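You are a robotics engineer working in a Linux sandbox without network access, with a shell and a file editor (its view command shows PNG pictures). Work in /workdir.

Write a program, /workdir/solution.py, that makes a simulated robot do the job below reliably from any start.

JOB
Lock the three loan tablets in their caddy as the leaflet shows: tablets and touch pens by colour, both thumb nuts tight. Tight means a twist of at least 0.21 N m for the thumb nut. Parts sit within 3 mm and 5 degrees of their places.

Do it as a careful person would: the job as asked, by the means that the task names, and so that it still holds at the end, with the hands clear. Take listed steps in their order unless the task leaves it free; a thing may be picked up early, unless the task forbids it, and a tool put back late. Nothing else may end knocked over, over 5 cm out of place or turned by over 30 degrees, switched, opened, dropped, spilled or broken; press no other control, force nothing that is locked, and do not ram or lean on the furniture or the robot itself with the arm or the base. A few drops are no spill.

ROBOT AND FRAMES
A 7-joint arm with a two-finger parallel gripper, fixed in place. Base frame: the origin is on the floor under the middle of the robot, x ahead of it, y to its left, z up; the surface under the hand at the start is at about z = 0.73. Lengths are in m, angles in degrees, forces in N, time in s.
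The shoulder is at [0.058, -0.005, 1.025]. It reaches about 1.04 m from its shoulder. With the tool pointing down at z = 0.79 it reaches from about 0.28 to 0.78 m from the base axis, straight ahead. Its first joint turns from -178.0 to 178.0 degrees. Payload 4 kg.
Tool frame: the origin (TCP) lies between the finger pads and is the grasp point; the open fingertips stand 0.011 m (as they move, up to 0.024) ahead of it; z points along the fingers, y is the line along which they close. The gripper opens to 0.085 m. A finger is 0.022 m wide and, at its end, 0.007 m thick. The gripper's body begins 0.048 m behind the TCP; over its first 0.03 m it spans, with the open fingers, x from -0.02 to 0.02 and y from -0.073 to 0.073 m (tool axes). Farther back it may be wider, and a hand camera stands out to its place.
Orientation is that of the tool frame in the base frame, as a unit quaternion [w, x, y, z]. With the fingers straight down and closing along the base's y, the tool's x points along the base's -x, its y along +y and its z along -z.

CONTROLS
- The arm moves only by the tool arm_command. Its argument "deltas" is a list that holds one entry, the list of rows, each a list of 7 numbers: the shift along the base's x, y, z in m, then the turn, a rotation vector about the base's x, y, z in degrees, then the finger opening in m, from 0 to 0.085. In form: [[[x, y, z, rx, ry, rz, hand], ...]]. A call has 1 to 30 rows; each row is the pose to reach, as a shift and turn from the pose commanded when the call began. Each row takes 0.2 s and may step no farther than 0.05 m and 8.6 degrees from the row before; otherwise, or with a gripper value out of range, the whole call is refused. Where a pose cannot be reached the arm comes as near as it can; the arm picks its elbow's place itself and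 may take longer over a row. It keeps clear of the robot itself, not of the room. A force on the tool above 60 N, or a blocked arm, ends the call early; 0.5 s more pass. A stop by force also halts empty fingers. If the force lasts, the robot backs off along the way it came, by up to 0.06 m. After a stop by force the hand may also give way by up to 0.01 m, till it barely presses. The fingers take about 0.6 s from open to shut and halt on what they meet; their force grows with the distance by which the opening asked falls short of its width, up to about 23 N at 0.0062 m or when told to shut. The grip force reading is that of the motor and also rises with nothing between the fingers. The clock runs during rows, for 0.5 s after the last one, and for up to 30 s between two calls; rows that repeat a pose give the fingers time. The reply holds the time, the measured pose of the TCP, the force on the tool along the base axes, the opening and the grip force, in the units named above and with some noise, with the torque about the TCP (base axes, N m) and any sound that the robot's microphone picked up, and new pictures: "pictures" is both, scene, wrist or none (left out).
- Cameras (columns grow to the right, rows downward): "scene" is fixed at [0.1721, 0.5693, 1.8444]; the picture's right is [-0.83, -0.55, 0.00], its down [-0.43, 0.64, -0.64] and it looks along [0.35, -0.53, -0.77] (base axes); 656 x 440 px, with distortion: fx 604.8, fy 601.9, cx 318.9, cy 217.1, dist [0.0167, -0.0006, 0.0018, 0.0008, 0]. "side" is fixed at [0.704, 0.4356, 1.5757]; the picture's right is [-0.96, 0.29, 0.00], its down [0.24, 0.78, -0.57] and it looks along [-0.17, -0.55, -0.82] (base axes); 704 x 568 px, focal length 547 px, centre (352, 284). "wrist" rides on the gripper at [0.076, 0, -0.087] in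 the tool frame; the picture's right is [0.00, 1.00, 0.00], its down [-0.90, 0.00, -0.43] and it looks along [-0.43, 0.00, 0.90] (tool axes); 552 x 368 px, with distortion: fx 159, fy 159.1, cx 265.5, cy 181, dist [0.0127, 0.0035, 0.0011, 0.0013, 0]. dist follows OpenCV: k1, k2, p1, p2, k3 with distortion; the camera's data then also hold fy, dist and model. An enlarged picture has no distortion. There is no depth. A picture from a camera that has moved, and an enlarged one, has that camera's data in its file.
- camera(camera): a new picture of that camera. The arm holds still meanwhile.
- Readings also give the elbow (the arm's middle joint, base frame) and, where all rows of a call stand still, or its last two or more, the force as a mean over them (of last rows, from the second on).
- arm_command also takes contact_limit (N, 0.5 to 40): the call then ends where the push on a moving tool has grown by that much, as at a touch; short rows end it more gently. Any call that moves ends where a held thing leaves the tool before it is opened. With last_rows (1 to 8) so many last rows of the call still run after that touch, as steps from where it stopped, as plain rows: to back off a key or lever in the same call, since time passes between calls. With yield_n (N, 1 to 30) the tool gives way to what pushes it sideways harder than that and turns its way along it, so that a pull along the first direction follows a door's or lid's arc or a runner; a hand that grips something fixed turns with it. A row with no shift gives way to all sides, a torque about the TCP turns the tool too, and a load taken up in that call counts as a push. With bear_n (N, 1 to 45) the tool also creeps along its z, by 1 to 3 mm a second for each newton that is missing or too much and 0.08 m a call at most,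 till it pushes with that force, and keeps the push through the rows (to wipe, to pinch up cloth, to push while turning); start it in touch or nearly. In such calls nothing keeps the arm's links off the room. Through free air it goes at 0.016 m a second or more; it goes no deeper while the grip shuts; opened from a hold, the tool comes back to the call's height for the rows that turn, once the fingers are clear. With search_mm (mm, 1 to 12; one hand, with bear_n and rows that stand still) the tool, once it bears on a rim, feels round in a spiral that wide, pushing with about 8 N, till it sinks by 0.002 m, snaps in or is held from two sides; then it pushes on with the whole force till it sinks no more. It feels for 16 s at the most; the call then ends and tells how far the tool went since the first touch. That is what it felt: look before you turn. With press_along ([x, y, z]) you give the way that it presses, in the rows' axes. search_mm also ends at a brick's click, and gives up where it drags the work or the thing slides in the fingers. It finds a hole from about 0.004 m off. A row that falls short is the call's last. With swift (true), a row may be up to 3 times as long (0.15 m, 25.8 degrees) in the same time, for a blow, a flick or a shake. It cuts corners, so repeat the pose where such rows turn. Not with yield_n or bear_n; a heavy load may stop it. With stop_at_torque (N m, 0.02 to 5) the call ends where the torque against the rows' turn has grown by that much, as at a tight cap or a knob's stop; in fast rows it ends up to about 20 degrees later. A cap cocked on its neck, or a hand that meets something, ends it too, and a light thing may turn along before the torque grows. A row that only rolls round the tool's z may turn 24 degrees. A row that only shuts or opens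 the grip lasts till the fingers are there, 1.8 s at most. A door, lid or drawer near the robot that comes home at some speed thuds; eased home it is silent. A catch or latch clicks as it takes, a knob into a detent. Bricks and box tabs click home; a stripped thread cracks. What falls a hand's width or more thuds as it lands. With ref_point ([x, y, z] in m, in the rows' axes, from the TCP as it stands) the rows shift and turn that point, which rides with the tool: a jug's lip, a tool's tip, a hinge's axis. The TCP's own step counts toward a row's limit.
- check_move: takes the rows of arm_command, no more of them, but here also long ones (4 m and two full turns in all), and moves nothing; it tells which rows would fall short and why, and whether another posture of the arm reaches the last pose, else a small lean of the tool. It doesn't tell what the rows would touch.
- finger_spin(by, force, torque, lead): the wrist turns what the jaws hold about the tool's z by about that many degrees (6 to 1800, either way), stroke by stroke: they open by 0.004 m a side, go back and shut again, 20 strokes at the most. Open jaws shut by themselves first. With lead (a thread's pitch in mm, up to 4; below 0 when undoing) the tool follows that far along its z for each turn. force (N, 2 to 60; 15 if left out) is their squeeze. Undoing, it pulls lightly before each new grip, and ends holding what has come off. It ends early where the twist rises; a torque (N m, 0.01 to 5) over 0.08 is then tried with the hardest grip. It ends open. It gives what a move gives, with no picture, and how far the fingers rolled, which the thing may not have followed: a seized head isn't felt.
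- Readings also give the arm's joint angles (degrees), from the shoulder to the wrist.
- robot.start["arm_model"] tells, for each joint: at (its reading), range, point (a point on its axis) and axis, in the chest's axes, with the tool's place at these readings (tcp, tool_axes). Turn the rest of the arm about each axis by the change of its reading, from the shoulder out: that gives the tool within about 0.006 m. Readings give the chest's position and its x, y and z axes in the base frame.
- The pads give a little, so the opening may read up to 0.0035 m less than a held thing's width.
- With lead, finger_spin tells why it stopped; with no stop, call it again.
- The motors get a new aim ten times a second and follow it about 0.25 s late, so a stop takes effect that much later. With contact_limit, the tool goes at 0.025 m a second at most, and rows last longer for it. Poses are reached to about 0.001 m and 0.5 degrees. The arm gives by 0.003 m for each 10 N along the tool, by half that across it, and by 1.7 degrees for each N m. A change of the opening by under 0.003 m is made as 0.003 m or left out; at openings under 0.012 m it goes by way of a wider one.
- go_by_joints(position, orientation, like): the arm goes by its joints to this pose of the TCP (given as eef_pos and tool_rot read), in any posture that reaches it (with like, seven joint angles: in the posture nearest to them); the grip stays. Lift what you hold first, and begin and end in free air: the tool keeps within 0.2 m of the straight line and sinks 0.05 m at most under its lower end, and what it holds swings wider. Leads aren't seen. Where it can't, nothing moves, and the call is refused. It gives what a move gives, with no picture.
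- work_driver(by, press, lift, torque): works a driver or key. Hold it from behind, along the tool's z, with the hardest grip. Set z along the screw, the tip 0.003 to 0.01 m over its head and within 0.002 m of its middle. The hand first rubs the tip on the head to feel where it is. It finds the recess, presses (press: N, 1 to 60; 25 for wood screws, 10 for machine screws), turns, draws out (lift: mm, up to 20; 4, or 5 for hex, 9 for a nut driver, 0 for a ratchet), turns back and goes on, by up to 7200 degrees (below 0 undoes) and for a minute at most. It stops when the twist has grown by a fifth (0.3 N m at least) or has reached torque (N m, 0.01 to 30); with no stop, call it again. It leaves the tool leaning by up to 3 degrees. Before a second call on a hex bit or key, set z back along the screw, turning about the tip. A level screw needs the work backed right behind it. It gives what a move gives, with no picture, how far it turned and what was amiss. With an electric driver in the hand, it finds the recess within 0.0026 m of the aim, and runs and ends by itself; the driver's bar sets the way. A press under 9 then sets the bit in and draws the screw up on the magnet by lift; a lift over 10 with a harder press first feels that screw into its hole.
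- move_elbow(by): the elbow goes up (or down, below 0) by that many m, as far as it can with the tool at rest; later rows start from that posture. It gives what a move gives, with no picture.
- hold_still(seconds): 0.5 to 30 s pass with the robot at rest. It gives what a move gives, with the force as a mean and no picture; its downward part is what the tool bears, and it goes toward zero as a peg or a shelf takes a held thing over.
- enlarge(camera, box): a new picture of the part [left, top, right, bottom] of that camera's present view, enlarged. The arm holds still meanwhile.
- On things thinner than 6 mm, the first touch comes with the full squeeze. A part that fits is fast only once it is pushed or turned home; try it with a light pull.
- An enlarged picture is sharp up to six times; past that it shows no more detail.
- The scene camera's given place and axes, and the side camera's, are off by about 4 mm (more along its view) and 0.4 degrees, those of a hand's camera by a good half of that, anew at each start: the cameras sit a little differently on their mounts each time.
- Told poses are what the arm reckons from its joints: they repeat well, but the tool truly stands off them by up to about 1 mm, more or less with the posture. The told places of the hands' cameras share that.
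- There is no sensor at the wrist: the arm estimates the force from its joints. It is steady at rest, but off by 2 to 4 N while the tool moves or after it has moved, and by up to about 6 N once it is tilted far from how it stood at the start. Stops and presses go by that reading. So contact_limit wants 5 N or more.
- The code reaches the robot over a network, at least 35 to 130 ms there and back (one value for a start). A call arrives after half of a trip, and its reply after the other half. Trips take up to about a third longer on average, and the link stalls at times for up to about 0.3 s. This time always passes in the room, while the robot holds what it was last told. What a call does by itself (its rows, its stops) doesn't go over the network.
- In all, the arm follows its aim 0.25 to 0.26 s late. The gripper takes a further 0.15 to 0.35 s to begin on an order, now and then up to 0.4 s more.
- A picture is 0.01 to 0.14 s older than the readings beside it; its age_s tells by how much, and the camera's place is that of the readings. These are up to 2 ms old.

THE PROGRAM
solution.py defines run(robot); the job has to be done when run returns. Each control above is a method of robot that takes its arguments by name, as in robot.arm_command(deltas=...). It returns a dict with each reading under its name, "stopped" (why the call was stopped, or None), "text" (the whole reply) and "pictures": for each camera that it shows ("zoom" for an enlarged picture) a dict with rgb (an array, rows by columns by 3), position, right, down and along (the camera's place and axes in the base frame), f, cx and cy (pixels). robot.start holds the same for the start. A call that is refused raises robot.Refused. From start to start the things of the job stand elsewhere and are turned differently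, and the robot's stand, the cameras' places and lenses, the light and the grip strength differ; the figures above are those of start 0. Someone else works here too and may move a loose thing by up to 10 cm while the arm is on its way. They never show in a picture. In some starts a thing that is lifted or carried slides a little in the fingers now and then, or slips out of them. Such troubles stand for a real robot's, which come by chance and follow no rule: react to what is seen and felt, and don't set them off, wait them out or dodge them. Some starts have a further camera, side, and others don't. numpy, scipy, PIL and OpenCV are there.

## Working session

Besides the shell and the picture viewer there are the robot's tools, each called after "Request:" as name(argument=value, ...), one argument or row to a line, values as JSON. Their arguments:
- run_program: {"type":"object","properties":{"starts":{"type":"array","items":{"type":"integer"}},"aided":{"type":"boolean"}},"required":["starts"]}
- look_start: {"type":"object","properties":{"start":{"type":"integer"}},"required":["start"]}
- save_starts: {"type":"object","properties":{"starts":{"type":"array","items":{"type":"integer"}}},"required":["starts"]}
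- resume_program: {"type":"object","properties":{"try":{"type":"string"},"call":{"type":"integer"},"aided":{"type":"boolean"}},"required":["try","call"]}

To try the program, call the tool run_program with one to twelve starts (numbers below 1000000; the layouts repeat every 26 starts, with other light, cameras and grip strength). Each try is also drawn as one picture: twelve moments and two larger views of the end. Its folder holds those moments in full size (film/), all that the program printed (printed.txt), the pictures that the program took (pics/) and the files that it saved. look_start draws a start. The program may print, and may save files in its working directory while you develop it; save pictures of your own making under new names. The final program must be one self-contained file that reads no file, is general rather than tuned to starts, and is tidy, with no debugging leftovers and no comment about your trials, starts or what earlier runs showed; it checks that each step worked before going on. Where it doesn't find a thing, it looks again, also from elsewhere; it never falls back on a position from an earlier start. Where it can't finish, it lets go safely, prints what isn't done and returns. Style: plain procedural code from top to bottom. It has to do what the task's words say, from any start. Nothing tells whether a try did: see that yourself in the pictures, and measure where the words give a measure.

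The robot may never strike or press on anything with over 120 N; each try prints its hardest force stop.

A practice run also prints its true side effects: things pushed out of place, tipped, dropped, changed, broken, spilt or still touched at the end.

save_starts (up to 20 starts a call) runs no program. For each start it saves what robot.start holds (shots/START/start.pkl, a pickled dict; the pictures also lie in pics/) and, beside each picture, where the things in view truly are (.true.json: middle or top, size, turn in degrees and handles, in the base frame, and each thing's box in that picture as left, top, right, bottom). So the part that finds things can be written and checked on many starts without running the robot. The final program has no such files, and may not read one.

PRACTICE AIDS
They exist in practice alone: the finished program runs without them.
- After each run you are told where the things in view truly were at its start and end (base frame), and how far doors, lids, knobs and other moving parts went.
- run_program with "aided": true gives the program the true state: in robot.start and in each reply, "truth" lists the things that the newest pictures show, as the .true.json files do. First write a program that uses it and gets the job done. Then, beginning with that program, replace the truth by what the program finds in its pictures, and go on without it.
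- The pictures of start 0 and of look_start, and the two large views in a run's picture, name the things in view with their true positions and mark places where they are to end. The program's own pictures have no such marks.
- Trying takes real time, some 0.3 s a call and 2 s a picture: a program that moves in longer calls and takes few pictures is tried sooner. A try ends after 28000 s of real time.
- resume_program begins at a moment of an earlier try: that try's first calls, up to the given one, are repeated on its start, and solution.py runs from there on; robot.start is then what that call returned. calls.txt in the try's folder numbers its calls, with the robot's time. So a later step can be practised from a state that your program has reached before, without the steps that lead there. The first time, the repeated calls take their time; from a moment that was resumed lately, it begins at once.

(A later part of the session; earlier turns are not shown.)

```bash
cd /workdir && cat src/e_motion.py src/f_find.py
```

```text
# ------------------------------------------------------------------------------------------ moving

def posture(tool):
    """The joint angles for a pose of the tool with the elbow on top, or None if it is out of easy reach."""
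    wrist = apply(tool, (0, 0, -HAND))
    span = norm(wrist - SHOULDER)
    if not 0.275 < span < 0.725:
        return None
    rise = np.arcsin((wrist[2] - SHOULDER[2]) / span) + np.arccos((UPPER_ARM ** 2 + span ** 2 - FOREARM ** 2) / (2 * UPPER_ARM * span))
    shoulder = 90 - np.degrees(rise)
    elbow = np.degrees(np.arccos((span ** 2 - UPPER_ARM ** 2 - FOREARM ** 2) / (2 * UPPER_ARM * FOREARM)))
    hand = pose(yaw=bearing(wrist), pitch=shoulder + elbow).T @ tool
    swivel, bend, roll = np.degrees([np.arctan2(-hand[1, 2], hand[0, 2]), np.arccos(hand[2, 2]), np.arctan2(hand[2, 1], hand[2, 0])])
    if abs(swivel) > 90:
        swivel, bend, roll = wrap(swivel + 180), -bend, wrap(roll + 180)
    if not -50 < bend < 110 or abs(roll) > 170:
        return None
    return [bearing(wrist), shoulder, 0.0, elbow, swivel, bend, roll]


def body(kind=None, hold=None):
    """Points of the gripper and of a part in it, by default the one that it holds, in the tool's frame."""
    if kind is None and world.held is None:
        return gripper_points(world.opening)
    if kind is None:
        kind, hold = world.held.kind, world.hold
    return np.vstack([gripper_points(kind.opening), corners(inv(hold), kind.size)])


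def lifted(tool, points):
    """The pose raised until the points pass over everything, leaned towards the robot if its reach asks for it."""
    placed_points = apply(tool, points)
    foot = placed_points[placed_points[:, 2] < placed_points[:, 2].min() + 0.001].mean(0)
    pivot = pose(*foot, bearing(foot))
    for lean in range(0, 31, 3):
        leaned = pivot @ pose(pitch=-lean) @ inv(pivot) @ tool
        leaned = raised(leaned, max(0, CLEAR - apply(leaned, points)[:, 2].min()))
        if posture(leaned) is not None:
            return leaned
    return raised(tool, max(0, CLEAR - foot[2]))


def room(tool):
    """How far, up to 0.02, the gripper keeps from the furniture in a pose; below nought if out of reach."""
    return -1.0 if posture(tool) is None else min(0.02, clearance(apply(tool, body()), furniture()))


def note(reply):
    """Keeps the readings of a reply."""
    world.tool = pose(*reply["eef_pos"])
    world.tool[:3, :3] = Rotation.from_quat(np.roll(reply["tool_rot"], -1)).as_matrix()
    world.gap, world.joints = reply["finger_gap"], reply["joint angles"]
    return reply


def turn_between(start, end):
    return Rotation.from_matrix(end[:3, :3] @ start[:3, :3].T).as_rotvec(degrees=True)


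def blend(start, end, share):
    frame = shifted(start, share * (end - start)[:3, 3])
    frame[:3, :3] = Rotation.from_rotvec(share * turn_between(start, end), degrees=True).as_matrix() @ start[:3, :3]
    return frame


def send(poses, bound=False, **options):
    """One call of the arm through these poses; tells why it was stopped, if it was.

    Half of what the tool then misses is made up for in the next call, unless it is bound by something."""
    rows = [[*(frame - world.aim)[:3, 3], *turn_between(world.aim, frame), world.opening] for frame in poses]
    reply = note(world.robot.arm_command(deltas=[np.array(rows).tolist()], **options))
    bound = bound or world.held is not None and world.held.seated
    world.aim = world.tool if reply["stopped"] or "bear_n" in options else blend(poses[-1], world.tool, 0 if bound else 0.5)
    return reply["stopped"]


def glide(path, step, **options):
    """Takes the tool along a path, given as a function from 0 to 1, starting and ending softly."""
    samples = [path(share) for share in np.linspace(0, 1, 13)]
    rows = 1.6 * 12 * max(max(norm((end - start)[:3, 3]) / step, norm(turn_between(start, end)) / 7.5)
                          for start, end in zip(samples, samples[1:]))
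    calls = int(rows / 28) + 1
    shares = (1 - np.cos(np.linspace(0, np.pi, int(rows / calls) + 3)[1:])) / 2
    for call in range(calls):
        stopped = send([path((call + share) / calls) for share in (*shares, 1)], **options)
        if stopped:
            return stopped
    return None


def arc(start, end, inward=0.0):
    """The path between two poses round the robot, with the wrist turning the way that it can."""
    ends = [np.array([bearing(frame[:3, 3]), radius(frame[:3, 3]), frame[2, 3], wrap(heading(frame) - bearing(frame[:3, 3]))])
            for frame in (start, end)]
    attitudes = [pose(yaw=-heading(frame)) @ shifted(frame, -frame[:3, 3]) for frame in (start, end)]

    def path(share):
        angle, distance, height, turn = ends[0] + share * (ends[1] - ends[0])
        place = SHOULDER + (distance - inward * np.sin(np.pi * share)) * direction(angle)
        return pose(*place[:2], height, angle + turn) @ blend(*attitudes, share)

    return path


def move(target, step=0.03, inward=0.0, **options):
    """Moves through free air."""
    for bulge in (inward, 0.0):
        stopped = glide(arc(world.aim, target, bulge), step, **options)
        if stopped:
            raise Setback(f"the arm was stopped on its way ({stopped})")
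        if norm((world.tool - target)[:3, 3]) < 0.002 and norm(turn_between(world.tool, target)) < 1.5:
            return
    if norm((world.tool - target)[:3, 3]) > 0.005 or norm(turn_between(world.tool, target)) > 3:
        raise Setback("the arm fell short of its pose")


def best_route(stops):
    """The legs between some poses, each bulging as gives it most room, and the least room on them."""
    legs = [max((Record(end=end, inward=inward, room=min(room(arc(start, end, inward)(share)) for share in np.linspace(0.1, 0.9, 9)))
                 for inward in (0, 0.04, 0.08, -0.04, 0.14, -0.1)), key=lambda leg: leg.room) for start, end in zip(stops, stops[1:])]
    return Record(legs=legs, room=min(leg.room for leg in legs))


def travel(target):
    """Goes up, across above everything and down to a pose; with the tool upright on the way, if only that is in reach."""
    start, end = lifted(world.aim, body()), lifted(target, body())
    route = best_route([start, end])
    if route.room < 0:
        between = [lifted(pose(*frame[:3, 3]) @ tool_down(heading(frame)), body()) for frame in (start, end)]
        route = max(route, best_route([start, *between, end]), key=lambda route: route.room)
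    if start[2, 3] > world.aim[2, 3] + 0.002:
        move(start)
    for leg in route.legs:
        move(leg.end, inward=leg.inward)
    if end[2, 3] > target[2, 3] + 0.0005:
        move(target, 0.02)


def set_fingers(opening):
    world.opening = opening
    return send([world.aim] * 3)


def high_pose(angle, distance=0.42, tilt=25):
    return pose(*(SHOULDER + distance * direction(angle))[:2], 1.17) @ tool_down(angle, tilt)


def straighten_arm():
    """Brings the empty hand high up, with the elbow on top and the wrist in the middle of its range."""
    with suppress(Setback):
        move(raised(world.aim, np.clip(1.1 - world.aim[2, 3], 0, CLEAR + 0.06 - apply(world.aim, body())[:, 2].min()).clip(0)))
    for limit, distance in ((60, 0.42), (40, 0.46), (20, 0.38)):
        target = high_pose(np.clip(bearing(world.tool[:3, 3]), -limit, limit), distance, 10)
        orientation = np.roll(Rotation.from_matrix(target[:3, :3]).as_quat(), 1)
        try:
            note(world.robot.go_by_joints(position=target[:3, 3].tolist(), orientation=orientation.tolist(), like=posture(target)))
            world.aim = world.tool
            return
        except world.robot.Refused:
            with suppress(Setback):
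                travel(target)


def look_at(point, yaw=None, tilt=10, height=1.06):
    """Takes the camera as nearly over a point as the arm can."""
    angle = bearing(point)
    turn = 0 if yaw is None else wrap(2 * (yaw - angle)) / 2
    if world.held is None:
        world.opening, tilts = WIDE, (tilt, -10, 0, 20, 30, 40)
    else:
        tilts = (np.degrees(np.arcsin(world.hold[2, 0])),)
    choices = product((0, 0.03, 0.06, 0.1, 0.15, 0.2, -0.04, -0.08, -0.14), tilts, (1, 0.5, 0))
    for back, slope, share in sorted(choices, key=lambda choice: 900 * abs(choice[0]) + abs(choice[1] - tilt) - choice[2] * abs(turn)):
        camera = pose(*(point - back * direction(angle))[:2], height)
        tool = camera @ tool_down(angle + share * turn, slope) @ pose(*-CAMERA_MOUNT[:3, 3])
        tool = raised(tool, max(0, CLEAR - apply(tool, body())[:, 2].min()))
        if room(tool) >= 0.02:
            return travel(tool)
    raise Setback("the camera cannot be brought over the place")


# ----------------------------------------------------------------------------------- finding things

def survey(near):
    """Views over the table from high up, beginning on the side of a point."""
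    stations = [(angle, 0.42, 25, (127, 30, 403, 214)) for angle in (0, -40, 40, -75, 75)]
    stations += [(angle, 0.33, 5, (127, 30, 403, 214)) for angle in (0, -50, 50)]
    stations += [(angle, 0.6, 30, (127, 50, 403, 234)) for angle in (-15, 15, -45, 45, -70, 70)]
    for angle, distance, tilt, box in sorted(stations, key=lambda station: abs(station[0] - bearing(near)) + 700 * abs(station[1] - 0.42)):
        if world.held is None:
            world.opening = WIDE
        tool = lifted(high_pose(angle, distance, tilt), body())
        if room(tool) >= 0.02:
            travel(tool)
            world.views.append(enlarged_view(box))
            yield world.views[-1]


def views_round(point):
    """A wide view from above a place where something has been, and then views from elsewhere."""
    look_at(point, height=1.12)
    yield take_view([*point[:2], world.table], 0.2)
    yield from survey(point)


def base_view(base):
    return take_view(corners(base @ pose(-0.014), (0.264, 0.208, 0)))


def fit_base(view, base, reach, spread=(0.005, 0.005, 0.0005, 0, 0, 2)):
    known, world.base = world.base, base
    found = fit(view, base_outline(), base, spread, blockers(view), reach)
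    world.base = known
    return found


def spot_base(view):
    """The best fit of the base among the places where its three rings show in a row."""
    rings = np.vstack([circle(PEN_HOLES, row, 0, 0.024, colour) for colour, row in COLOUR_ROWS.items()])
    rough = [fit(view, rings, raised(frame, BASE_HEIGHT) @ pose(), (0.01, 0.01, 0, 0, 0, 5), reach=0.006).pose
             for frame in spot(view, BASE_PATCHES, range(0, 360, 5), 0.3)[:3]]
    return best_fit(fit_base(view, frame @ pose(PEN_HOLES, yaw=yaw) @ pose(-PEN_HOLES), 0.005, (0.005, 0.005, 0.003, 0, 0, 2))
                    for frame in rough for yaw in (0, -2, 2))


def track_base(reach=0.004):
    """Takes the base's pose from a new picture; tells whether it was still about where it was thought."""
    found = fit_base(base_view(world.base), world.base, reach)
    if found.share > 0.5 and found.support > 0.08:
        world.base = found.pose
        world.base[2, 3] = world.table + BASE_HEIGHT
    return found.share > 0.5


def find_base():
    last = world.base
    for view in survey(np.array([0.5, -0.1, TABLE])) if last is None else views_round(last[:3, 3]):
        found = spot_base(view)
        if found.share > 0.35:
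            world.base = found.pose
            look_at(world.base[:3, 3], heading(world.base))
            if track_base(0.006):
                return
            world.base = last
    raise Setback("the caddy's base was not found")


def fit_fingers():
    set_fingers(0.0)
    view = take_view(apply(world.tool, finger_outline()[:, :3]))
    spread = (0.003, 0.003, 0.003, 0.5, 0.5, 0.5)
    return best_fit(fit(view, finger_outline(), view.tool @ pose(x, y), spread, reach=0.003)
                    for x, y in product((0, -0.004, 0.004), (0, -0.003, 0.003)))


def calibrate():
    """Finds how the hand camera truly sits, from pictures of the base from all sides and of the fingers."""
    sights = []
    for turn, tilt in ((0, 10), (70, 5), (0, 35), (-70, 5)):
        middle = apply(world.base, (-0.014, 0, 0))
        look_at(middle, bearing(middle) + turn, tilt)
        view = base_view(world.base)
        sights.append(best_fit(fit_base(view, world.base @ pose(x, y), 0.005, (0.005, 0.005, 0.005, 0.5, 0.5, 1))
                               for x, y in ((0, 0), (0.004, 0), (-0.004, 0), (0, 0.004), (0, -0.004))))
        if sights[-1].share < 0.6:
            raise Setback("the base is no longer where it was")
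    fingers = fit_fingers()
    if fingers.share < 0.7:
        raise Setback("the fingers were not made out")
    base = pose(*world.base[:2, 3], TABLE + BASE_HEIGHT, heading(world.base))

    def eye(change):
        return CAMERA_MOUNT @ nudge(change[6:12]) @ np.diag([1, 1, 1 + change[12], 1])

    def misfits(change):
        slack = change[13:].reshape(-1, 6)      # the arm stands a little off each told pose
        return np.concatenate([2 * misfit(fingers.edges, fingers.edges.view.tool, eye(change))]
                              + [misfit(sight.edges, base @ nudge(change), nudge(off) @ eye(change)) / 3
                                 for sight, off in zip(sights, slack)])

    spread = [0.01, 0.01, 0.0008, 0, 0, 2, 0.0022, 0.0022, 0.004, 0.25, 0.25, 0.25, 0.007]
    change = solve(misfits, spread + len(sights) * [0.0004, 0.0004, 0.0004, 0.08, 0.08, 0.08], 0.02 / 25)
    world.eye, world.base = eye(change), base @ nudge(change)
    world.table = world.base[2, 3] - BASE_HEIGHT


def fit_part(view, part, frame, solids, reach=0.004, lengthwise=0.004):
    cocked = part.kind is BAR and part.seated       # one end of it may hang on a post
    spread = (0 if part.kind is TABLET else lengthwise, 0.004, 0.005 * cocked, 0, 3 * cocked, 0 if part.kind.turns is ANY_TURN else 2)
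    for scope in (0.008 if cocked else reach, 0.002):
        found = fit(view, part_outline(part.kind, part.colour, seen_from(view, frame), part.seated), frame, spread, solids, scope)
        frame = found.pose
    return found


def ridge(view, part, points, across):
    """The tone at some points of a plate's top edge, and by how much it there stands out from both sides."""
    def tones(aside):
        return np.log(sample(view, view.light, points + aside * across) + 0.01) @ TONES[part.colour or "light"]

    sides = [np.min([tones(side * (part.kind.size[1] / 2 + aside)) for aside in (0.0015, 0.0035, 0.0055)], 0) for side in (-1, 1)]
    return tones(0), tones(0) - np.maximum(*sides)


def overhang(view, part, frame, end):
    """How far an end of a plate's top edge shows beyond its place in a pose."""
    shifts = np.arange(-0.02, 0.02, 0.00025)
    place = plate_end(part.kind, "light", seen_from(view, frame), end)[0][:, :3].mean(0)
    tone, contrast = ridge(view, part, apply(frame, place + np.outer(shifts, [end, 0, 0])), frame[:3, 1])
    alike = tone - np.median(tone[:20]) + 0.6
    return shifts[np.cumsum(np.clip(np.minimum(contrast - 0.19, alike), -0.1, 0.1)).argmax()]


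def plate_shows(view, part, frame):
    """Whether a plate's top edge stands out and ends where it should.  A tablet's may run on into its pen's ring."""
    length, _, height = part.kind.size
    _, contrast = ridge(view, part, apply(frame, [(x, 0, height) for x in np.linspace(-0.4, 0.4, 21) * length]), frame[:3, 1])
    ends = np.array([overhang(view, part, frame, end) for end in (-1, 1)])
    return np.median(contrast) > 0.19 and (abs(ends + 0.001).max() < 0.004 if part.kind is DIVIDER else abs(ends.min()) < 0.007)


def top_of(kind, frame):
    return corners(frame, kind.size)[1::2]


def fit_rack(view, frames):
    return best_fit(fit(view, rack_outline(seen_from(view, frame)), frame, (0.01, 0.01, 0, 0, 0, 3), reach=0.007) for frame in frames)


def spot_rack(view):
    """The pose of the rack if it shows at a place where three coloured tablets stand side by side."""
    for frame in spot(view, RACK_PATCHES, range(0, 180, 4), 0.25)[:8]:
        outward = frame @ pose(yaw=0 if abs(wrap(heading(frame) - bearing(frame[:3, 3]))) < 90 else 180)
        found = fit_rack(view, [outward @ pose(x) for x in (0, -0.012, 0.012, -0.024, 0.024)])
        if found.support > 0.35:
            return found.pose
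    return None


def stock_rack(view):
    """Tells the dividers, tablets and pens in the rack apart; false if some are not there."""
    for part, row in zip(parts_of(DIVIDER), RACK_DIVIDERS):
        part.pose = world.rack @ pose(0, row, RACK_FLOOR)
    for kind, place in [(TABLET, (0, row)) for row in RACK_TABLETS] + [(PEN, place) for place in RACK_PENS]:
        frame = world.rack @ pose(*place, RACK_FLOOR)
        length, width, height = kind.size
        top, face = (np.log(sample(view, view.light, apply(frame, [(x * length, y, height - down) for x in (-0.2, 0, 0.2)])) + 0.002).mean(0)
                     for y, down in ((0, 0.002), (width / 2, 0.02)))
        part = max(parts_of(kind), key=lambda part: top @ TONES[part.colour])
        if top @ TONES[part.colour] > 0.4:
            screen = kind is TABLET and face @ TONES[part.colour] < 0.25 * top @ TONES[part.colour]
            part.pose = frame @ pose(yaw=180 * screen)      # the screen is on a tablet's -y side
    return all(part.pose is not None for part in parts_of(TABLET) + parts_of(PEN))


def find_rack():
    for view in chain(world.views[::-1], survey(np.array([0.5, 0.1, TABLE]))):
        rough = spot_rack(view)
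        if rough is not None:
            look_at(apply(rough, (0, 0.1, 0)), heading(rough), height=1.1)
            view = take_view(corners(rough @ pose(0, 0.08), (0.24, 0.27, 0.138)))
            found = fit_rack(view, [rough @ pose(x, y) for x, y in product(np.linspace(-0.03, 0.03, 7), (0, -0.008, 0.008))])
            if found.support > 0.45:
                world.rack = found.pose
                if stock_rack(view):
                    return
                world.rack = None
    raise Setback("the rack with the tablets was not found")


def spot_loose(view, part):
    """Fits of a loose part wherever its colour and size show, best first, leaving out known things and other kits."""
    kind = part.kind
    taken = surroundings(part)
    frames = [frame for frame in spot(view, LOOSE_PATCHES[kind.name], range(0, 180, 4) if kind is BAR else (0,), 0.3)
              if norm((frame - world.rack)[:3, 3]) < KIT_RADIUS and clearance(apply(frame, [(0, 0, kind.size[2] / 2)]), taken) > 0.004]
    return sorted((fit_part(view, part, frame, [], 0.008 if kind is BAR else 0.005) for frame in frames[:25]), key=lambda found: -found.support)


def inspect(part, frame):
    """The pose of a part as its top shows it near a place under the camera, or None if it is not there."""
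    view = take_view(top_of(part.kind, frame), 0.02)
    solids = blockers(view, part)
    if part.kind in PLATES:
        fits = (fit_part(view, part, frame @ pose(0, aside), solids, reach)
                for aside, reach in ((0, 0.004), (0, 0.002), (0.003, 0.002), (-0.003, 0.002), (0.007, 0.004), (-0.007, 0.004)))
        return next((found.pose for found in fits if found.share > 0.4 and plate_shows(view, part, found.pose)), None)
    found = fit_part(view, part, frame, solids)
    if found.share < 0.7:
        found = best_fit([found, *(fit_part(view, part, frame @ pose(*0.007 * direction(angle)), solids) for angle in range(0, 360, 45))])
    if found.share < 0.7 and part.kind.name in LOOSE_PATCHES and not part.seated:
        found = best_fit([found, *spot_loose(view, part)])
    return found.pose if found.share > 0.6 else None


def inspect_place(part, frame):
    """Looks down on a place outside the caddy."""
    part.seated = False
    look_at(frame[:3, 3], None if part.kind.turns is ANY_TURN else heading(frame))
    return inspect(part, frame)


def inspect_seat(part):
    """Looks down on a part's seat; a pen from a little aside, so that its top stands out from its ring."""
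    part.seated = True
    for _ in range(2):
        seat = world.base @ part.seat
        look_at(apply(seat, (0.06 if part.kind is PEN else 0, 0, 0)), heading(world.base))
        if track_base():
            break
        find_base()
    seat = raised(world.base @ part.seat, max(0, part.rise))
    found = inspect(part, seat)
    part.seated = found is not None and found[2, 3] < seat[2, 3] + 0.0035
    return found


def search(part, views):
    """Looks for a loose part in some views and checks each likely place from above."""
    tried = []
    for view in views:
        for found in spot_loose(view, part)[:3]:
            if found.support > 0.52 and all(norm(found.pose[:3, 3] - place) > 0.015 for place in tried):
                tried.append(found.pose[:3, 3])
                confirmed = inspect_place(part, found.pose)
                if confirmed is not None:
                    return confirmed
    return None
```

```bash
cd /workdir && cat src/f_stray.py src/h_run.py
```

```text
# ------------------------------------------------------------------------ finding a part that fell

def tone_of(part):
    return part.colour or {DIVIDER.name: "pale", SLEEVE.name: "dark", BAR.name: "red", NUT.name: "yellow"}[part.kind.name]


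def hull_points(kind):
    """The corners of the convex body of a part, as far as it has the part's colour."""
    length, width, height = kind.size
    if kind.turns is ANY_TURN:
        feet = [(0, 0.018), (NUT_HUB, width)] if kind is NUT else [(PEN_TIP * (kind is PEN), width)]
        return np.vstack([circle(0, 0, z, diameter, "dark")[:, :3] for z, diameter in [*feet, (height, width)]])
    if kind is BAR:
        return corners(np.eye(4), kind.size)
    foot = kind.corner if kind is TABLET else 0.003
    return np.array([(end * (length / 2 - bend + bend * np.cos(angle)), y, z + up * bend * (np.sin(angle) - 1))
                     for end, y, angle in product((-1, 1), (-width / 2, width / 2), np.linspace(0, np.pi / 2, 7))
                     for z, up, bend in ((height, 1, kind.corner), (0, -1, foot))])


def silhouette(part, camera):
    """The outline of a part in any pose, for a camera at this place in the part's frame."""
    points = hull_points(part.kind)
    rays = (points - camera) / norm(points - camera, axis=1)[:, None]
    flat = rays @ np.linalg.svd(rays.mean(0)[None])[2][1:].T
    ring = cv2.convexHull(flat.astype(np.float32), returnPoints=False).ravel()
    ring = np.append(ring, ring[0])
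    way = np.append(0, np.cumsum(norm(np.diff(flat[ring], axis=0), axis=1)))
    stations = np.linspace(0, way[-1], 160, endpoint=False)
    places = np.array([np.interp(stations, way, column) for column in points[ring].T]).T
    along = np.diff(points[ring], axis=0)[np.searchsorted(way, stations, "right") - 1]
    out = np.cross(along, places - camera)
    out *= np.sign(((places - points.mean(0)) * out).sum(1))[:, None]
    return np.hstack([places, along / norm(along, axis=1)[:, None], out / norm(out, axis=1)[:, None], np.tile(TONES[tone_of(part)], (160, 1))])


def evidence(view, part):
    """How much each pixel speaks for the part (up to 0.5) or against it, given what else is known to show there."""
    red, green, blue = np.log(view.light + 0.002).transpose(2, 0, 1)
    if part.kind is DIVIDER:
        table = green > np.median(green)
        cool = cv2.GaussianBlur(blue - red, (0, 0), 1.5)
        likeness = np.minimum.reduce([(cool - np.median(cool[table]) - 0.14) / 0.2, (green - np.median(green[table]) + 0.9) / 0.4,
                                      (0.35 - abs(red - green - 0.1)) / 0.2])
    elif part.kind is SLEEVE:
        likeness = (np.median(green) - np.maximum(red, blue) - 1.2) / 0.6
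    else:
        likeness = colour_maps(view)[tone_of(part)] - 0.5
    height, width = green.shape
    pixels = np.array([(column, row, 1) for row in np.arange(1.5, height, 4) for column in np.arange(1.5, width, 4)])
    points = apply(view.tool @ world.eye, pixels @ inv(view.lens).T)
    alike = [block(place_of(other), other.kind.size) for other in world.parts
             if other is not part and place_of(other) is not None and tone_of(other) == tone_of(part)]

    def shown(solids):
        mask = np.isfinite(first_hit(view, points, solids)).reshape(len(range(2, height + 1, 4)), -1).astype(np.uint8)
        return cv2.resize(cv2.dilate(mask, np.ones((2, 2))), (width, height), interpolation=cv2.INTER_LINEAR) > 0

    hiding = [solid for solid in blockers(view, part) if np.max(apply(solid[0], np.atleast_2d(solid[2]))[:, 2]) > TABLE + 0.04]
    gain = np.clip(likeness, -0.5, 0.5)
    gain[shown(hiding) & (gain < 0)] = 0
    gain[shown([*alike, *furniture()[3:], hiding[-1]])] = 0
    return gain.astype(np.float32)


def cover(part, views, gains, centres, turns):
    """For many poses of a part's middle at once: how much evidence its body covers in the views."""
    length, width, height = part.kind.size
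    size = np.array([length, width, height - PEN_TIP * (part.kind is PEN)])
    counts = np.maximum(1, np.round(size / np.prod(size) ** (1 / 3) * 3.6)).astype(int)
    inside = np.array(list(product(*[(np.arange(count) + 0.5) / count - 0.5 for count in counts]))) * size
    points = (centres[:, None] + inside @ turns.transpose(0, 2, 1)).reshape(-1, 3)
    total = 0
    for view, gain in zip(views, gains):
        columns, rows = project(view, points).astype(np.float32).T.reshape(2, len(centres), -1)
        rays = centres - seen_from(view, np.eye(4))
        area = abs(np.einsum("ni,nij->nj", rays / norm(rays, axis=1)[:, None], turns)) @ (1 / size) * size.min()
        total = total + area * cv2.remap(gain, columns, rows, cv2.INTER_LINEAR).mean(1)
    return total / len(views)


def guess_pose(part, views, gains, pixel):
    """The pose that best explains a patch of colour round a pixel of the first view, found by random search."""
    random, count = np.random.default_rng(0), 600
    length, width, height = part.kind.size
    camera = views[0].tool @ world.eye
    ray = camera[:3, :3] @ inv(views[0].lens) @ [*pixel, 1]
    centres = camera[:3, 3] + np.outer((world.table + random.uniform(0, 0.09, count) - camera[2, 3]) / ray[2], ray)
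    turns = Rotation.random(count, random).as_matrix()
    for scatter in np.geomspace(1, 0.04, 24):
        best = np.argsort(-cover(part, views, gains, centres, turns))[:count // 10]
        centres, turns = np.repeat(centres[best], 10, 0), np.repeat(turns[best], 10, 0)
        steps = scatter * random.normal(size=(count, 6)) * (np.arange(count) % 10 > 0)[:, None]
        centres = centres + steps[:, :3] * 0.08 * max(part.kind.size)
        turns = Rotation.from_rotvec(steps[:, 3:] * 0.3).as_matrix() @ turns
        centres[:, 2] = np.maximum(centres[:, 2], world.table + abs(turns[:, 2]) @ part.kind.size / 2 - 0.006)
    frame = pose(*centres[0])
    frame[:3, :3] = turns[0]
    return frame


def fit_stray(part, views, frame, reach=0.006):
    """Moves a pose until the part's silhouette lies on the edges of all the views."""
    middle = pose(z=part.kind.size[2] / 2)
    spread = (0.005, 0.005, 0.005, 5, 5, 0 if part.kind.turns is ANY_TURN else 5)

    def moved(change):
        return frame @ middle @ nudge(change) @ inv(middle)

    for scope in np.minimum(reach, (reach, 0.004, 0.002, 0.001)):
        outlines = [silhouette(part, seen_from(view, frame)) for view in views]
        visible = [outline[in_sight(view, apply(frame, outline[:, :3]), blockers(view, part))] for view, outline in zip(views, outlines)]
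        edges = [find_edges(view, outline, frame, scope) for view, outline in zip(views, visible) if len(outline)]
        if not edges:
            return Record(pose=frame, share=0.0, support=0.0)
        frame = moved(solve(lambda change: np.concatenate([misfit(found, moved(change)) for found in edges]), spread, scope))
    count = sum((abs(misfit(found, frame)) < np.maximum(0.0005, 0.7 * norm(found.across, axis=1))).sum() for found in edges)
    return Record(pose=frame, share=count / sum(map(len, visible)), support=count / sum(map(len, outlines)))


def tip_darkness(views, frame):
    """How dark the place is at which a pen in this pose has its tip."""
    return np.mean([sample(view, colour_maps(view)["dark"], apply(frame, [(0, 0, 0.006), (0, 0, 0.009)])) for view in views])


def spot_stray(part, views):
    """Fits of a part in any pose to the largest patches of its colour that are not accounted for, best first."""
    gains = [evidence(view, part) for view in views]
    fits = []
    for first in range(len(views)):
        order = np.roll(np.arange(len(views)), -first)
        _, _, stats, middles = cv2.connectedComponentsWithStats(cv2.morphologyEx((gains[first] > 0.1).astype(np.uint8), cv2.MORPH_OPEN, np.ones((3, 3))))
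        sides = np.sort(part.kind.size)[1:] * views[first].lens[0, 0] / 0.32
        for index in np.argsort(abs(np.log(stats[1:, 4] / np.prod(sides))))[:3] + 1:
            middle = guess_pose(part, [views[k] for k in order], [gains[k] for k in order], middles[index])
            ends = [middle @ pose(roll=roll) @ pose(z=-(part.kind.size[2] + PEN_TIP * (part.kind is PEN)) / 2) for roll in (0, 180)]
            both = [fit_stray(part, views, frame) for frame in ends]
            fits.append(max(both, key=lambda found: tip_darkness(views, found.pose) if part.kind is PEN else found.support))
    return sorted(fits, key=lambda found: -found.support)


def views_about(points, aside):
    """Views of some points from above and from three sides."""
    views = []
    for x, y in ((0, 0), (0, aside), (0, -aside), (-aside, 0)):
        with suppress(Setback):
            look_at(points.mean(0) + world.rack[:3, :3] @ [x, y, 0])
            views.append(take_view(points, 0.015))
    return views


def settle(kind, frame):
    """Takes out of a fitted pose what cannot be seen or cannot be: a round part's roll, which of two like
    ends is the top, and a slight lean of something that stands on a flat face."""
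    middle, axis = middle_of(kind, frame), frame[:3, 2]
    if kind is DIVIDER:
        return frame if frame[2, 1] < 0 else frame @ pose(yaw=180)      # its y side is underneath
    if kind is BAR and abs(axis[2]) > 0.99:
        return pose(*middle[:2], ground(middle), heading(frame))
    if kind in (SLEEVE, NUT) and abs(axis[2]) > 0.8:
        hub_up = kind is NUT and apply(frame, (0, 0, NUT_WHEEL))[2] < ground(middle) + kind.size[2] / 2
        return pose(*middle[:2], ground(middle) + hub_up * kind.size[2], roll=hub_up * 180)
    if kind.turns is not ANY_TURN:
        return frame
    if axis[2] < -0.5 or kind is SLEEVE and axis @ (SHOULDER - middle) < 0:
        axis = -axis
    return pose(*middle, np.degrees(np.arctan2(axis[1], axis[0])), np.degrees(np.arccos(axis[2]))) @ pose(z=-kind.size[2] / 2)


def inspect_stray(part, frame):
    """The pose of a part that leans or lies near a pose, from close views, or None if it is not there."""
    views = views_about(corners(frame, part.kind.size), 0.12)
    found = fit_stray(part, views, fit_stray(part, views, settle(part.kind, frame)).pose, 0.002)
    return settle(part.kind, found.pose) if found.share > 0.55 and found.support > 0.3 else None


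def search_stray(part, places):
    """Looks round some places for a part in any pose."""
    for place in places:
        views = views_about(corners(pose(*place[:2], world.table), (0.33, 0.33, 0.1)), 0.17)
        for rough in spot_stray(part, views)[:2]:
            found = inspect_stray(part, rough.pose) if rough.support > 0.18 else None
            if found is not None:
                return found
    return None


def locate(part):
    """Makes sure where a part is: where it was last seen, in its seat, standing anywhere or fallen over."""
    last, found = part.pose, None
    if last is not None and not part.seated:
        found = inspect_place(part, last) if upright(last) else inspect_stray(part, last)
    if last is not None and found is None:
        found = inspect_seat(part)
    if found is None and part.kind.name in LOOSE_PATCHES:
        found = search(part, chain(world.views[::-1], survey(world.rack[:3, 3])) if last is None else views_round(last[:3, 3]))
    if found is not None and part.fell is not None and upright(found):
        closer = inspect_stray(part, found)     # only views from aside tell whether it leans or has turned over
        if closer is not None and not (part.seated and upright(closer)):
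            found, part.seated = closer, False
    if found is None:
        origin = apply(world.rack, (-0.05, 0.15, 0)) if last is None else last[:3, 3]
        middle = origin if part.fell is None else part.fell
        around = [middle + 0.22 * direction(bearing(middle) + angle) for angle in (180, 90, 270, 135, 225)]
        found = search_stray(part, [middle, origin, world.base[:3, 3], *around])
    if found is None:
        raise DeadEnd("it was not found")
    part.pose = found


# ------------------------------------------------------------------------------------------ the job

def parts_of(kind):
    return [part for part in world.parts if part.kind is kind]


def name_of(part):
    return f"{part.colour} {part.kind.name}" if part.colour else part.kind.name


def is_done(part):
    """Whether a part sits upright in its seat, as it was last seen, and tight if it is a nut."""
    if not part.seated or part.kind is NUT:
        return part.tight
    return norm((part.pose - world.base @ part.seat)[:2, 3]) < 0.0045


def recover(part):
    """Gets the hand free and clear after a setback.  A plate or pen that is still held stays in the hand."""
    send([world.aim] * 3)
    if world.held is not None and (part.seated or not holding(part.kind)):
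        world.held, part.fell = None, world.tool[:3, 3]
    if world.held is None and world.opening < part.kind.opening:
        set_fingers(part.kind.opening)
    with suppress(Setback):
        move(raised(world.aim, np.clip(CLEAR - apply(world.aim, body())[:, 2].min(), 0, 0.05)), 0.005)
        move(lifted(world.aim, body()), 0.02)
    if world.held is not None and part.kind.name in LOOSE_PATCHES:
        put_back(part)
    if world.held is None:
        straighten_arm()


def locate_neighbours(part):
    """Finds the other loose parts that are not known yet, so that the hand can keep clear of them."""
    for other in world.parts:
        if other.kind.name in LOOSE_PATCHES and other.pose is None and other is not part:
            with suppress(Setback):
                locate(other)


def fit_in(part):
    """Takes a part, unless it is in the hand already, and puts it into its seat.

    A part that cannot be taken there as it lies is only tipped, carried into the open or slid clear."""
    if world.held is None:
        grip = plan_grip(part)
        if grip is None and part.seated:
            raise DeadEnd("there is no room or reach to grip it")
        if grip is None:
            return make_room(part)
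        if part.kind is DIVIDER and grip.seat is None:
            scoop(part, grip)
        else:
            grasp(part, grip)
            if not part.seated:
                lift(part)
            elif part.kind is not NUT:
                lower(seat_of(part), 0.002)
    if world.grip.seat is None:
        part.pose = world.grip.stand
        return put_back(part)
    if not part.seated:
        insert(part)
    if part.kind is NUT:
        screw_down(part)
    let_go()


def install(part):
    """Sees to it that a part sits in its seat, whatever it takes from where the part is now."""
    trouble, dead_ends = None, 0
    for tries_left in range(13, -1, -1):
        try:
            if trouble is not None:
                recover(part)
            trouble = None
            if world.held is None:
                if part.kind.name in LOOSE_PATCHES and not part.seated:
                    locate_neighbours(part)
                locate(part)
                if is_done(part):
                    return
                if not upright(part.pose):
                    locate_neighbours(part)
            if tries_left:
                fit_in(part)
        except (Setback, world.robot.Refused) as setback:
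            trouble, dead_ends = setback, dead_ends + isinstance(setback, DeadEnd)
            print(f"{name_of(part)}: {setback}")
            if dead_ends == 2:
                break
    raise Setback(f"{name_of(part)}: {trouble or 'it does not stay in its place'}")


def list_parts():
    """The parts in the leaflet's order, each with its seat in the caddy's frame."""
    bar_height = POST_SHOULDER + SLEEVE.size[2]
    seats = [(DIVIDER, None, pose(0, row, -SLOT_DEPTH)) for row in DIVIDER_ROWS]
    seats += [(TABLET, colour, pose(0, row, -SLOT_DEPTH)) for colour, row in COLOUR_ROWS.items()]
    seats += [(PEN, colour, pose(PEN_HOLES, row, -SLOT_DEPTH)) for colour, row in COLOUR_ROWS.items()]
    seats += [(SLEEVE, None, pose(0, row, POST_SHOULDER)) for row in POST_ROWS]
    seats += [(BAR, None, pose(z=bar_height, yaw=90))]
    seats += [(NUT, None, pose(0, row, bar_height + BAR.size[2])) for row in POST_ROWS]
    return [Record(kind=kind, colour=colour, seat=seat, pose=None, fell=None, seated=False, tight=False, rise=THREAD * (kind is NUT))
            for kind, colour, seat in seats]


def begin(robot):
    picture = robot.camera(camera="wrist")["pictures"]["wrist"]
    note(robot.start)
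    world.robot, world.aim, world.opening = robot, world.tool, WIDE
    world.camera_bias = (told_camera(picture) @ inv(CAMERA_MOUNT) - world.tool)[:3, 3]
    world.lens, world.picture_size = lens_of(picture), np.shape(picture["rgb"])[1::-1]
    world.eye, world.table, world.views, world.tried = CAMERA_MOUNT, TABLE, [], []
    world.rack = world.base = world.held = world.hold = world.grip = None
    world.parts = list_parts()


def prepare():
    """Finds the base and the rack and how the hand camera sits."""
    for attempt in range(3):
        try:
            straighten_arm()
            find_base()
            calibrate()
            return find_rack()
        except (Setback, world.robot.Refused) as setback:
            if attempt == 2:
                raise
            print(f"Looking again, as {setback}")


def stand_down():
    """Puts down what is still in the hand and takes the hand out of the way."""
    with suppress(Setback, world.robot.Refused):
        if world.held is not None:
            recover(world.held)
        if world.held is not None:
            put_back(world.held)
    with suppress(Setback, world.robot.Refused):
        if world.held is not None:
            let_go()
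        straighten_arm()


def run(robot):
    begin(robot)
    slotted = parts_of(DIVIDER) + parts_of(TABLET) + parts_of(PEN)
    try:
        prepare()
        # The tablets are checked again before the bar goes over them, and the pens at the very end.
        for part in slotted + parts_of(TABLET) + world.parts[len(slotted):] + parts_of(PEN):
            install(part)
        print("Done: the tablets are locked in their caddy.")
    except (Setback, robot.Refused) as setback:
        stand_down()
        print(f"Stopped at {setback}.")
        print("Not done:", ", ".join(name_of(part) for part in world.parts if not is_done(part)))
```

```bash
cd /workdir && cat src/g_steps.py
```

```text
# ---------------------------------------------------------------------------------- choosing a grip

def grip_poses(kind, tilt, depth, offset, lean):
    """The tool in a part's frame as it takes the part, and once the part has lined up with the pads."""
    sine = np.sin(np.radians(tilt))
    anchor = -0.012 * sine          # the point of the fingertip's edge that is over the offset
    height = kind.size[2] - depth + PAD * abs(sine) + anchor * sine + kind.opening / 2 * abs(np.sin(np.radians(lean)))
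    return [pose(offset, 0, height) @ tool_down(0, tilt, roll) @ pose(-anchor, 0, -FINGERTIP) for roll in (lean, 0)]


def promise(goal):
    """How much is to be hoped for from a pose for the tool or a part, given how often the like of it was just tried in vain."""
    return 0.4 ** sum(norm((goal - other)[:3, 3]) < 0.012 and norm(turn_between(goal, other)) < 20 for other in world.tried)


def ease(kind, frame, hold, rise, solids):
    """Rates a grip on a part that is to rise straight up from a pose.

    The rating is the room round the gripper in mm, up to 4, less a little for an awkward arm."""
    low, high = frame @ hold, raised(frame @ hold, rise)
    joints = posture(low)
    if joints is None or posture(high) is None:
        return -np.inf
    top = lifted(high, body(kind, hold))
    lean = norm(turn_between(high, top))
    if posture(top) is None:
        return -np.inf
    tools = [low] + [blend(high, top, share) for share in (0.15, 0.3, 0.5) if lean > 1]
    points = np.vstack([apply(tool, gripper_points(kind.opening)) for tool in tools])
    room_left = clearance(points, solids) * (points[:, 2].min() > world.table - 0.0005)
    return 1000 * min(room_left, 0.004) * promise(low) - (joints[6] / 170) ** 2 - max(0, 20 - joints[5]) / 50 - lean / 30


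def near(solids, frame):
    return [solid for solid in solids if clearance(raised(frame, 0.05)[None, :3, 3], [solid]) < 0.32]


def ease_in_caddy(part, turn, hold, solids):
    sweep = (0, -30, -60) if part.kind is NUT else (0,)
    return min(ease(part.kind, world.base @ part.seat @ pose(yaw=turn + more), hold, part.kind.entry + 0.012, solids) for more in sweep)


def grip_choices(kind, frame):
    """Tilts, depths, offsets and leans.  A fallen pen or sleeve is taken aslant, with the corners of the pads."""
    if frame[2, 2] > 0.7:
        return list(product((0, 8, -8, 16, -16, 24, 32, 40), kind.depths, kind.offsets, kind.leans))
    tilts = np.radians([45, 55, 65] if kind in (PEN, SLEEVE) else [])
    offsets = (PAD + 0.012 * np.sin(tilts)) * np.cos(tilts) - kind.size[1] / 2 + 0.0007
    return [(way * np.degrees(tilt), kind.depths[0] + 0.008, -way * offset, 0) for tilt, offset in zip(tilts, offsets) for way in (1, -1)]


def choose_grip(part, frame):
    """The grip that has most room on the part both in this pose and in the caddy, or None if there is none."""
    kind = part.kind
    at_start, at_seat = (near(surroundings(part), place) for place in (frame, world.base @ part.seat))

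    def cost(choice):
        tilt, depth, offset, lean = choice
        return 0.015 * abs(tilt) + 3 * (1 - depth / kind.depths[0]) ** 2 + 60 * (kind.depths[0] - depth) + 35 * abs(offset) + 0.05 * abs(lean)

    best = Record(rating=-np.inf, ease=-np.inf)
    for choice in sorted(grip_choices(kind, frame), key=cost):
        if best.rating > 4 - cost(choice):
            break
        taking, hold = grip_poses(kind, *choice)
        starts = {turn: ease(kind, frame @ pose(yaw=turn), taking, DRAW_OUT, at_start) for turn in kind.turns}
        if max(starts.values()) - cost(choice) <= best.rating or max(starts.values()) < 0.1:
            continue
        seats = {turn: ease_in_caddy(part, turn, hold, at_seat) for turn in kind.turns}
        if kind is TABLET or part.seated:
            start = seat = max(kind.turns, key=lambda turn: min(starts[turn], seats[turn]))
        else:
            start, seat = max(starts, key=starts.get), max(seats, key=seats.get)
        least = min(starts[start], seats[seat])
        if least - cost(choice) > best.rating and least >= 0.1:
            best = Record(rating=least - cost(choice), ease=least, choice=choice, start=start, seat=seat, taking=taking, hold=hold)
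    return best if best.ease > 0 else None


# ------------------------------------------------------------------------------ taking and fitting

def holding(kind):
    return abs(world.gap - kind.size[1]) < 0.003


def carry_to(frame):
    """The pose of the tool that puts the held part into a pose."""
    return frame @ world.hold


def height_over(frame):
    """How far the held part is above a pose."""
    return world.tool[2, 3] - carry_to(frame)[2, 3]


def seat_of(part):
    """The pose that the held part is to have in the caddy."""
    return world.base @ part.seat @ pose(yaw=world.grip.seat)


def close_on(frame, tool):
    """Shuts the fingers on a part, and notes by how much the tool has missed its pose in the part's frame."""
    world.hold = shifted(world.grip.hold, (inv(frame) @ world.tool - tool)[:3, 3] * [1, 0, 1])
    set_fingers(0.0)


def grasp(part, grip):
    """Grips a part, after a last look between the fingers if it stands upright."""
    kind, rise = part.kind, grip.choice[1] + 0.014
    world.opening, world.grip = kind.opening, grip
    world.tried.append(part.pose @ pose(yaw=grip.start) @ grip.taking)
    across = part.pose[:3, :3] @ direction(grip.start + 90)
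    back = [0, 0, 1] - across * across[2]
    travel(shifted(part.pose @ pose(yaw=grip.start) @ grip.taking, rise * back))
    if upright(part.pose):
        view = take_view(top_of(kind, part.pose))
        found = fit_part(view, part, part.pose, blockers(view, part), 0.003, 0 if kind is DIVIDER else 0.004)
        if found.share > 0.55:
            part.pose = found.pose
        elif found.share < 0.3 and not part.seated:
            raise Setback("it is no longer where it was")
    frame = part.pose @ pose(yaw=grip.start)
    move(shifted(frame @ grip.taking, (rise - 0.008) * back), 0.005)
    move(frame @ grip.taking, 0.004, contact_limit=8)
    close_on(frame, grip.taking)
    if world.gap < kind.size[1] - 0.003:
        raise Setback("the fingers shut on nothing")
    world.held, world.tried, part.fell = part, [], None


def lift(part):
    """Draws the held part up.  Leaning jaws are first centred on it, so that it does not jam in its slot."""
    _, depth, _, lean = world.grip.choice
    aside = 0.6 * depth * np.tan(np.radians(lean)) * (part.kind in PLATES)
    frame = part.pose @ pose(yaw=world.grip.start)
    stopped = glide(lambda share: raised(frame @ pose(0, aside * min(1, 6 * share)) @ world.grip.taking, share * DRAW_OUT), 0.005)
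    if stopped or not holding(part.kind):
        raise Setback(f"it did not come up flat between the fingers ({stopped})")
    move(lifted(world.aim, body()), 0.02)


def let_go():
    """Opens the fingers a little and draws them straight up."""
    kind, world.held = world.held.kind, None
    set_fingers(kind.opening)
    move(raised(world.aim, kind.depths[0] + 0.01), 0.01)
    move(lifted(world.aim, body()))


def push(poses, **options):
    """Takes the held part through poses until it meets something; tells whether it did."""
    stopped = send([carry_to(frame) for frame in poses], **options)
    if not holding(world.held.kind):
        raise Setback("it has left the fingers")
    return bool(stopped)


def lower(frame, step):
    """Lowers the held part towards a pose until it meets something; how far above the pose it then is."""
    glide(arc(world.aim, carry_to(frame)), step, contact_limit=8)
    if not holding(world.held.kind):
        raise Setback("it has left the fingers")
    return height_over(frame)


def wiggle_down(start, depth, across, along=0.0):
    """Lowers the held part from a pose by some depth, wiggling it so that it finds its opening."""
    phases = np.arange(1, 31) * np.pi / 3
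    swell = np.minimum(1, np.minimum(phases, phases[-1] - phases) / np.pi)
    return not push([raised(start @ pose(size * along * np.cos(phase), size * across * np.sin(phase)), -depth * phase / phases[-1])
                     for phase, size in zip(phases, swell)], contact_limit=12)


def slot_in(kind, seat):
    """Puts one corner of the held plate into its slot, draws it against the slot's end and lowers the rest."""
    half, slope = kind.size[0] / 2, np.degrees(0.0056 / kind.size[0])

    def cornered(depth, shift, share=1.0):
        return seat @ pose(shift - half, 0, SLOT_DEPTH - depth, pitch=-share * slope) @ pose(half)

    stations = [cornered(0.0035, 0.002), cornered(0.0035, -0.0022), cornered(0.011, -0.0018), cornered(0.013, 0, 0)]
    move(carry_to(cornered(-0.016, 0.002)), 0.004)
    if lower(cornered(-0.002, 0.002), 0.002) > 0.002 or not wiggle_down(cornered(-0.002, 0.002), 0.0055, 0.002):
        return
    if not push([blend(start, end, share) for start, end in zip(stations, stations[1:]) for share in np.linspace(0, 1, 8)[1:]], contact_limit=12):
        lower(seat, 0.002)


def square_up(part, stand):
    """Stands the held plate on a flat place, grips it anew and sees where its end is."""
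    move(carry_to(raised(stand, 0.022)), 0.004)
    lower(stand, 0.002)
    stand = stand @ pose((inv(stand) @ world.tool @ inv(world.hold))[0, 3])
    set_fingers(part.kind.opening)
    move(stand @ world.grip.hold, 0.003)
    close_on(stand, world.grip.hold)
    if not holding(part.kind):
        raise Setback("it has left the fingers")
    frame = world.tool @ inv(world.hold)
    view = take_view(top_of(part.kind, frame)[2:], 0.02)
    frame = frame @ pose(overhang(view, part, frame, 1))
    found = fit(view, plate_end(part.kind, part.colour or "light", seen_from(view, frame), 1)[0], frame, (0.01, 0, 0, 0, 0, 0), reach=0.0015)
    if found.support > 0.7:
        world.hold = inv(found.pose) @ world.tool
    move(raised(world.aim, 0.016), 0.004)


def insert_plate(part):
    for shift in part.kind.shifts:
        seat = seat_of(part)
        slot_in(part.kind, seat @ pose(shift))
        if height_over(seat) < part.kind.slack:
            return
        move(carry_to(raised(seat, SLOT_DEPTH + 0.022)), 0.004)
        square_up(part, raised(shifted(seat, world.base[:3, 1] * (0.009 if part.seat[1, 3] <= 0 else -0.009)), SLOT_DEPTH))
        if not track_base(0.0015):
            break
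    raise Setback("it does not go into its slot")


def work_down(frame, entry):
    """Lowers the held part into a pose, wiggling it into its opening and past any ledge on the way."""
    move(carry_to(raised(frame, entry + 0.016)), 0.004)
    left = entry + 0.002 + lower(raised(frame, entry + 0.002), 0.002)
    for _ in range(2):
        if left > 0.001 and wiggle_down(raised(frame, left), min(0.006, left), 0.0015, 0.0015):
            left = lower(frame, 0.003)
    for _ in range(4):
        if world.held.kind in (SLEEVE, BAR) and world.held.kind.slack < height_over(frame) < entry - 0.005:
            push([world.aim @ inv(world.hold)] * 3, search_mm=2, bear_n=6, press_along=[0, 0, -1])
    return height_over(frame)


def insert_peg(part):
    """Lowers a pen into its hole or a part over its post, trying along the pads where it lands on the rim."""
    kind = part.kind
    bottom = THREAD if kind is NUT else 0
    for shift in kind.shifts:
        if work_down(seat_of(part) @ pose(shift, 0, bottom), kind.entry - bottom) < kind.slack:
            return
    raise Setback("it does not go in")


def insert(part):
    """Brings the held part over its place and lowers it in."""
    for _ in range(2):
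        travel(carry_to(raised(seat_of(part), part.kind.entry + 0.018)))
        if track_base(0.0015):
            break
        find_base()
        if ease_in_caddy(part, world.grip.seat, world.hold, surroundings(part)) < 0.1:
            put_back(part)
            raise Setback("the base has been moved to where this grip does not do")
    (insert_plate if part.kind in PLATES else insert_peg)(part)
    part.seated, part.rise = True, np.clip(height_over(seat_of(part)), 0, THREAD) if part.kind is NUT else 0


def put_back(part):
    """Puts the held part down where it was taken from."""
    frame = part.pose @ pose(yaw=world.grip.start)
    travel(carry_to(raised(frame, DRAW_OUT + 0.01)))
    if part.kind.name in LOOSE_PATCHES or not upright(frame):
        lower(frame, 0.002)
    else:
        for shift in (0, 0.003, -0.003, 0.006, -0.006):
            if work_down(frame @ pose(shift), RACK_TOP - RACK_FLOOR) < 0.01:
                break
    part.fell = frame[:3, 3]
    let_go()


# -------------------------------------------------------------------------------- tightening a nut

def stroke_of(part):
    """The angles between which the tool has room and reach to turn round the nut's post."""
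    seat, ends = world.base @ part.seat, []
    solids = near(surroundings(part), seat)
    for way in (5, -5):
        angle = world.grip.seat
        while abs(angle - world.grip.seat) < 80 and ease(NUT, seat @ pose(yaw=angle + way), world.hold, THREAD, solids) > 0.1:
            angle += way
        ends.append(angle)
    return ends


def angle_round(seat, near_angle):
    """How the tool is turned round a post."""
    return near_angle + wrap(heading(inv(seat) @ world.aim @ inv(world.hold)) - near_angle)


def turn_round(seat, angle, height, **options):
    """Turns the tool round a post to an angle, as it goes to a height above the nut's seat.

    Tells whether the twist stopped it."""
    start = np.array([(world.aim - carry_to(seat))[2, 3], angle_round(seat, angle)])

    def path(share):
        rise, turn = start + share * ([height, angle] - start)
        return carry_to(seat @ pose(z=rise, yaw=turn))

    stopped = glide(path, 0.03, **options)
    if stopped and "torque" not in stopped:
        raise Setback(f"the hand was stopped as it turned ({stopped})")
    if norm((world.tool @ inv(world.hold) - seat)[:2, 3]) > 0.004:
        raise Setback("the post is no longer where it was")
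    return bool(stopped)


def pads_slip(seat, start):
    """Turns the nut in small steps.  If it stays behind, the pads ride over its corners and the fingers part."""
    gaps = [world.gap]
    for step in range(6, 43, 6):
        turn_round(seat, start - step, 0)
        gaps.append(world.gap)
    return (gaps - np.minimum.accumulate(gaps)).max() > 0.00055


def screw_down(part):
    """Turns the held nut down its post stroke by stroke.

    It is tight when it bears the twist, and again right at the start of the next stroke, or when it holds
    against the slipping pads of the hardest grip, which takes more.  The twist reads the worse the more the
    tool is tilted, so the limit is raised whenever it is reached by a nut that still has to be running free."""
    seat, (start, end) = world.base @ part.seat, stroke_of(part)
    limit, borne, slipping = TIGHT + 0.4 * abs(world.hold[2, 0]), False, False
    while part.rise > -0.005:
        angle = angle_round(seat, end)
        goal = max(end, angle - 30) if slipping else end
        resisted = turn_round(seat, goal, max(0, part.rise - PITCH * (angle - goal) / 360), stop_at_torque=limit)
        stroke = angle - angle_round(seat, end)
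        part.rise -= PITCH * max(stroke, 15) / 360
        if slipping or borne and resisted and stroke < 20:
            part.tight = True
            return
        borne = resisted and part.rise < 0.002
        if resisted and not borne:
            limit += 0.1
        set_fingers(NUT.opening)
        turn_round(seat, start, max(0, part.rise))
        set_fingers(0.0)
        if not holding(NUT):
            raise Setback("it is no longer on its post")
        slipping = part.rise < 0 and not resisted and pads_slip(seat, start)
    raise Setback("it does not come tight")
```

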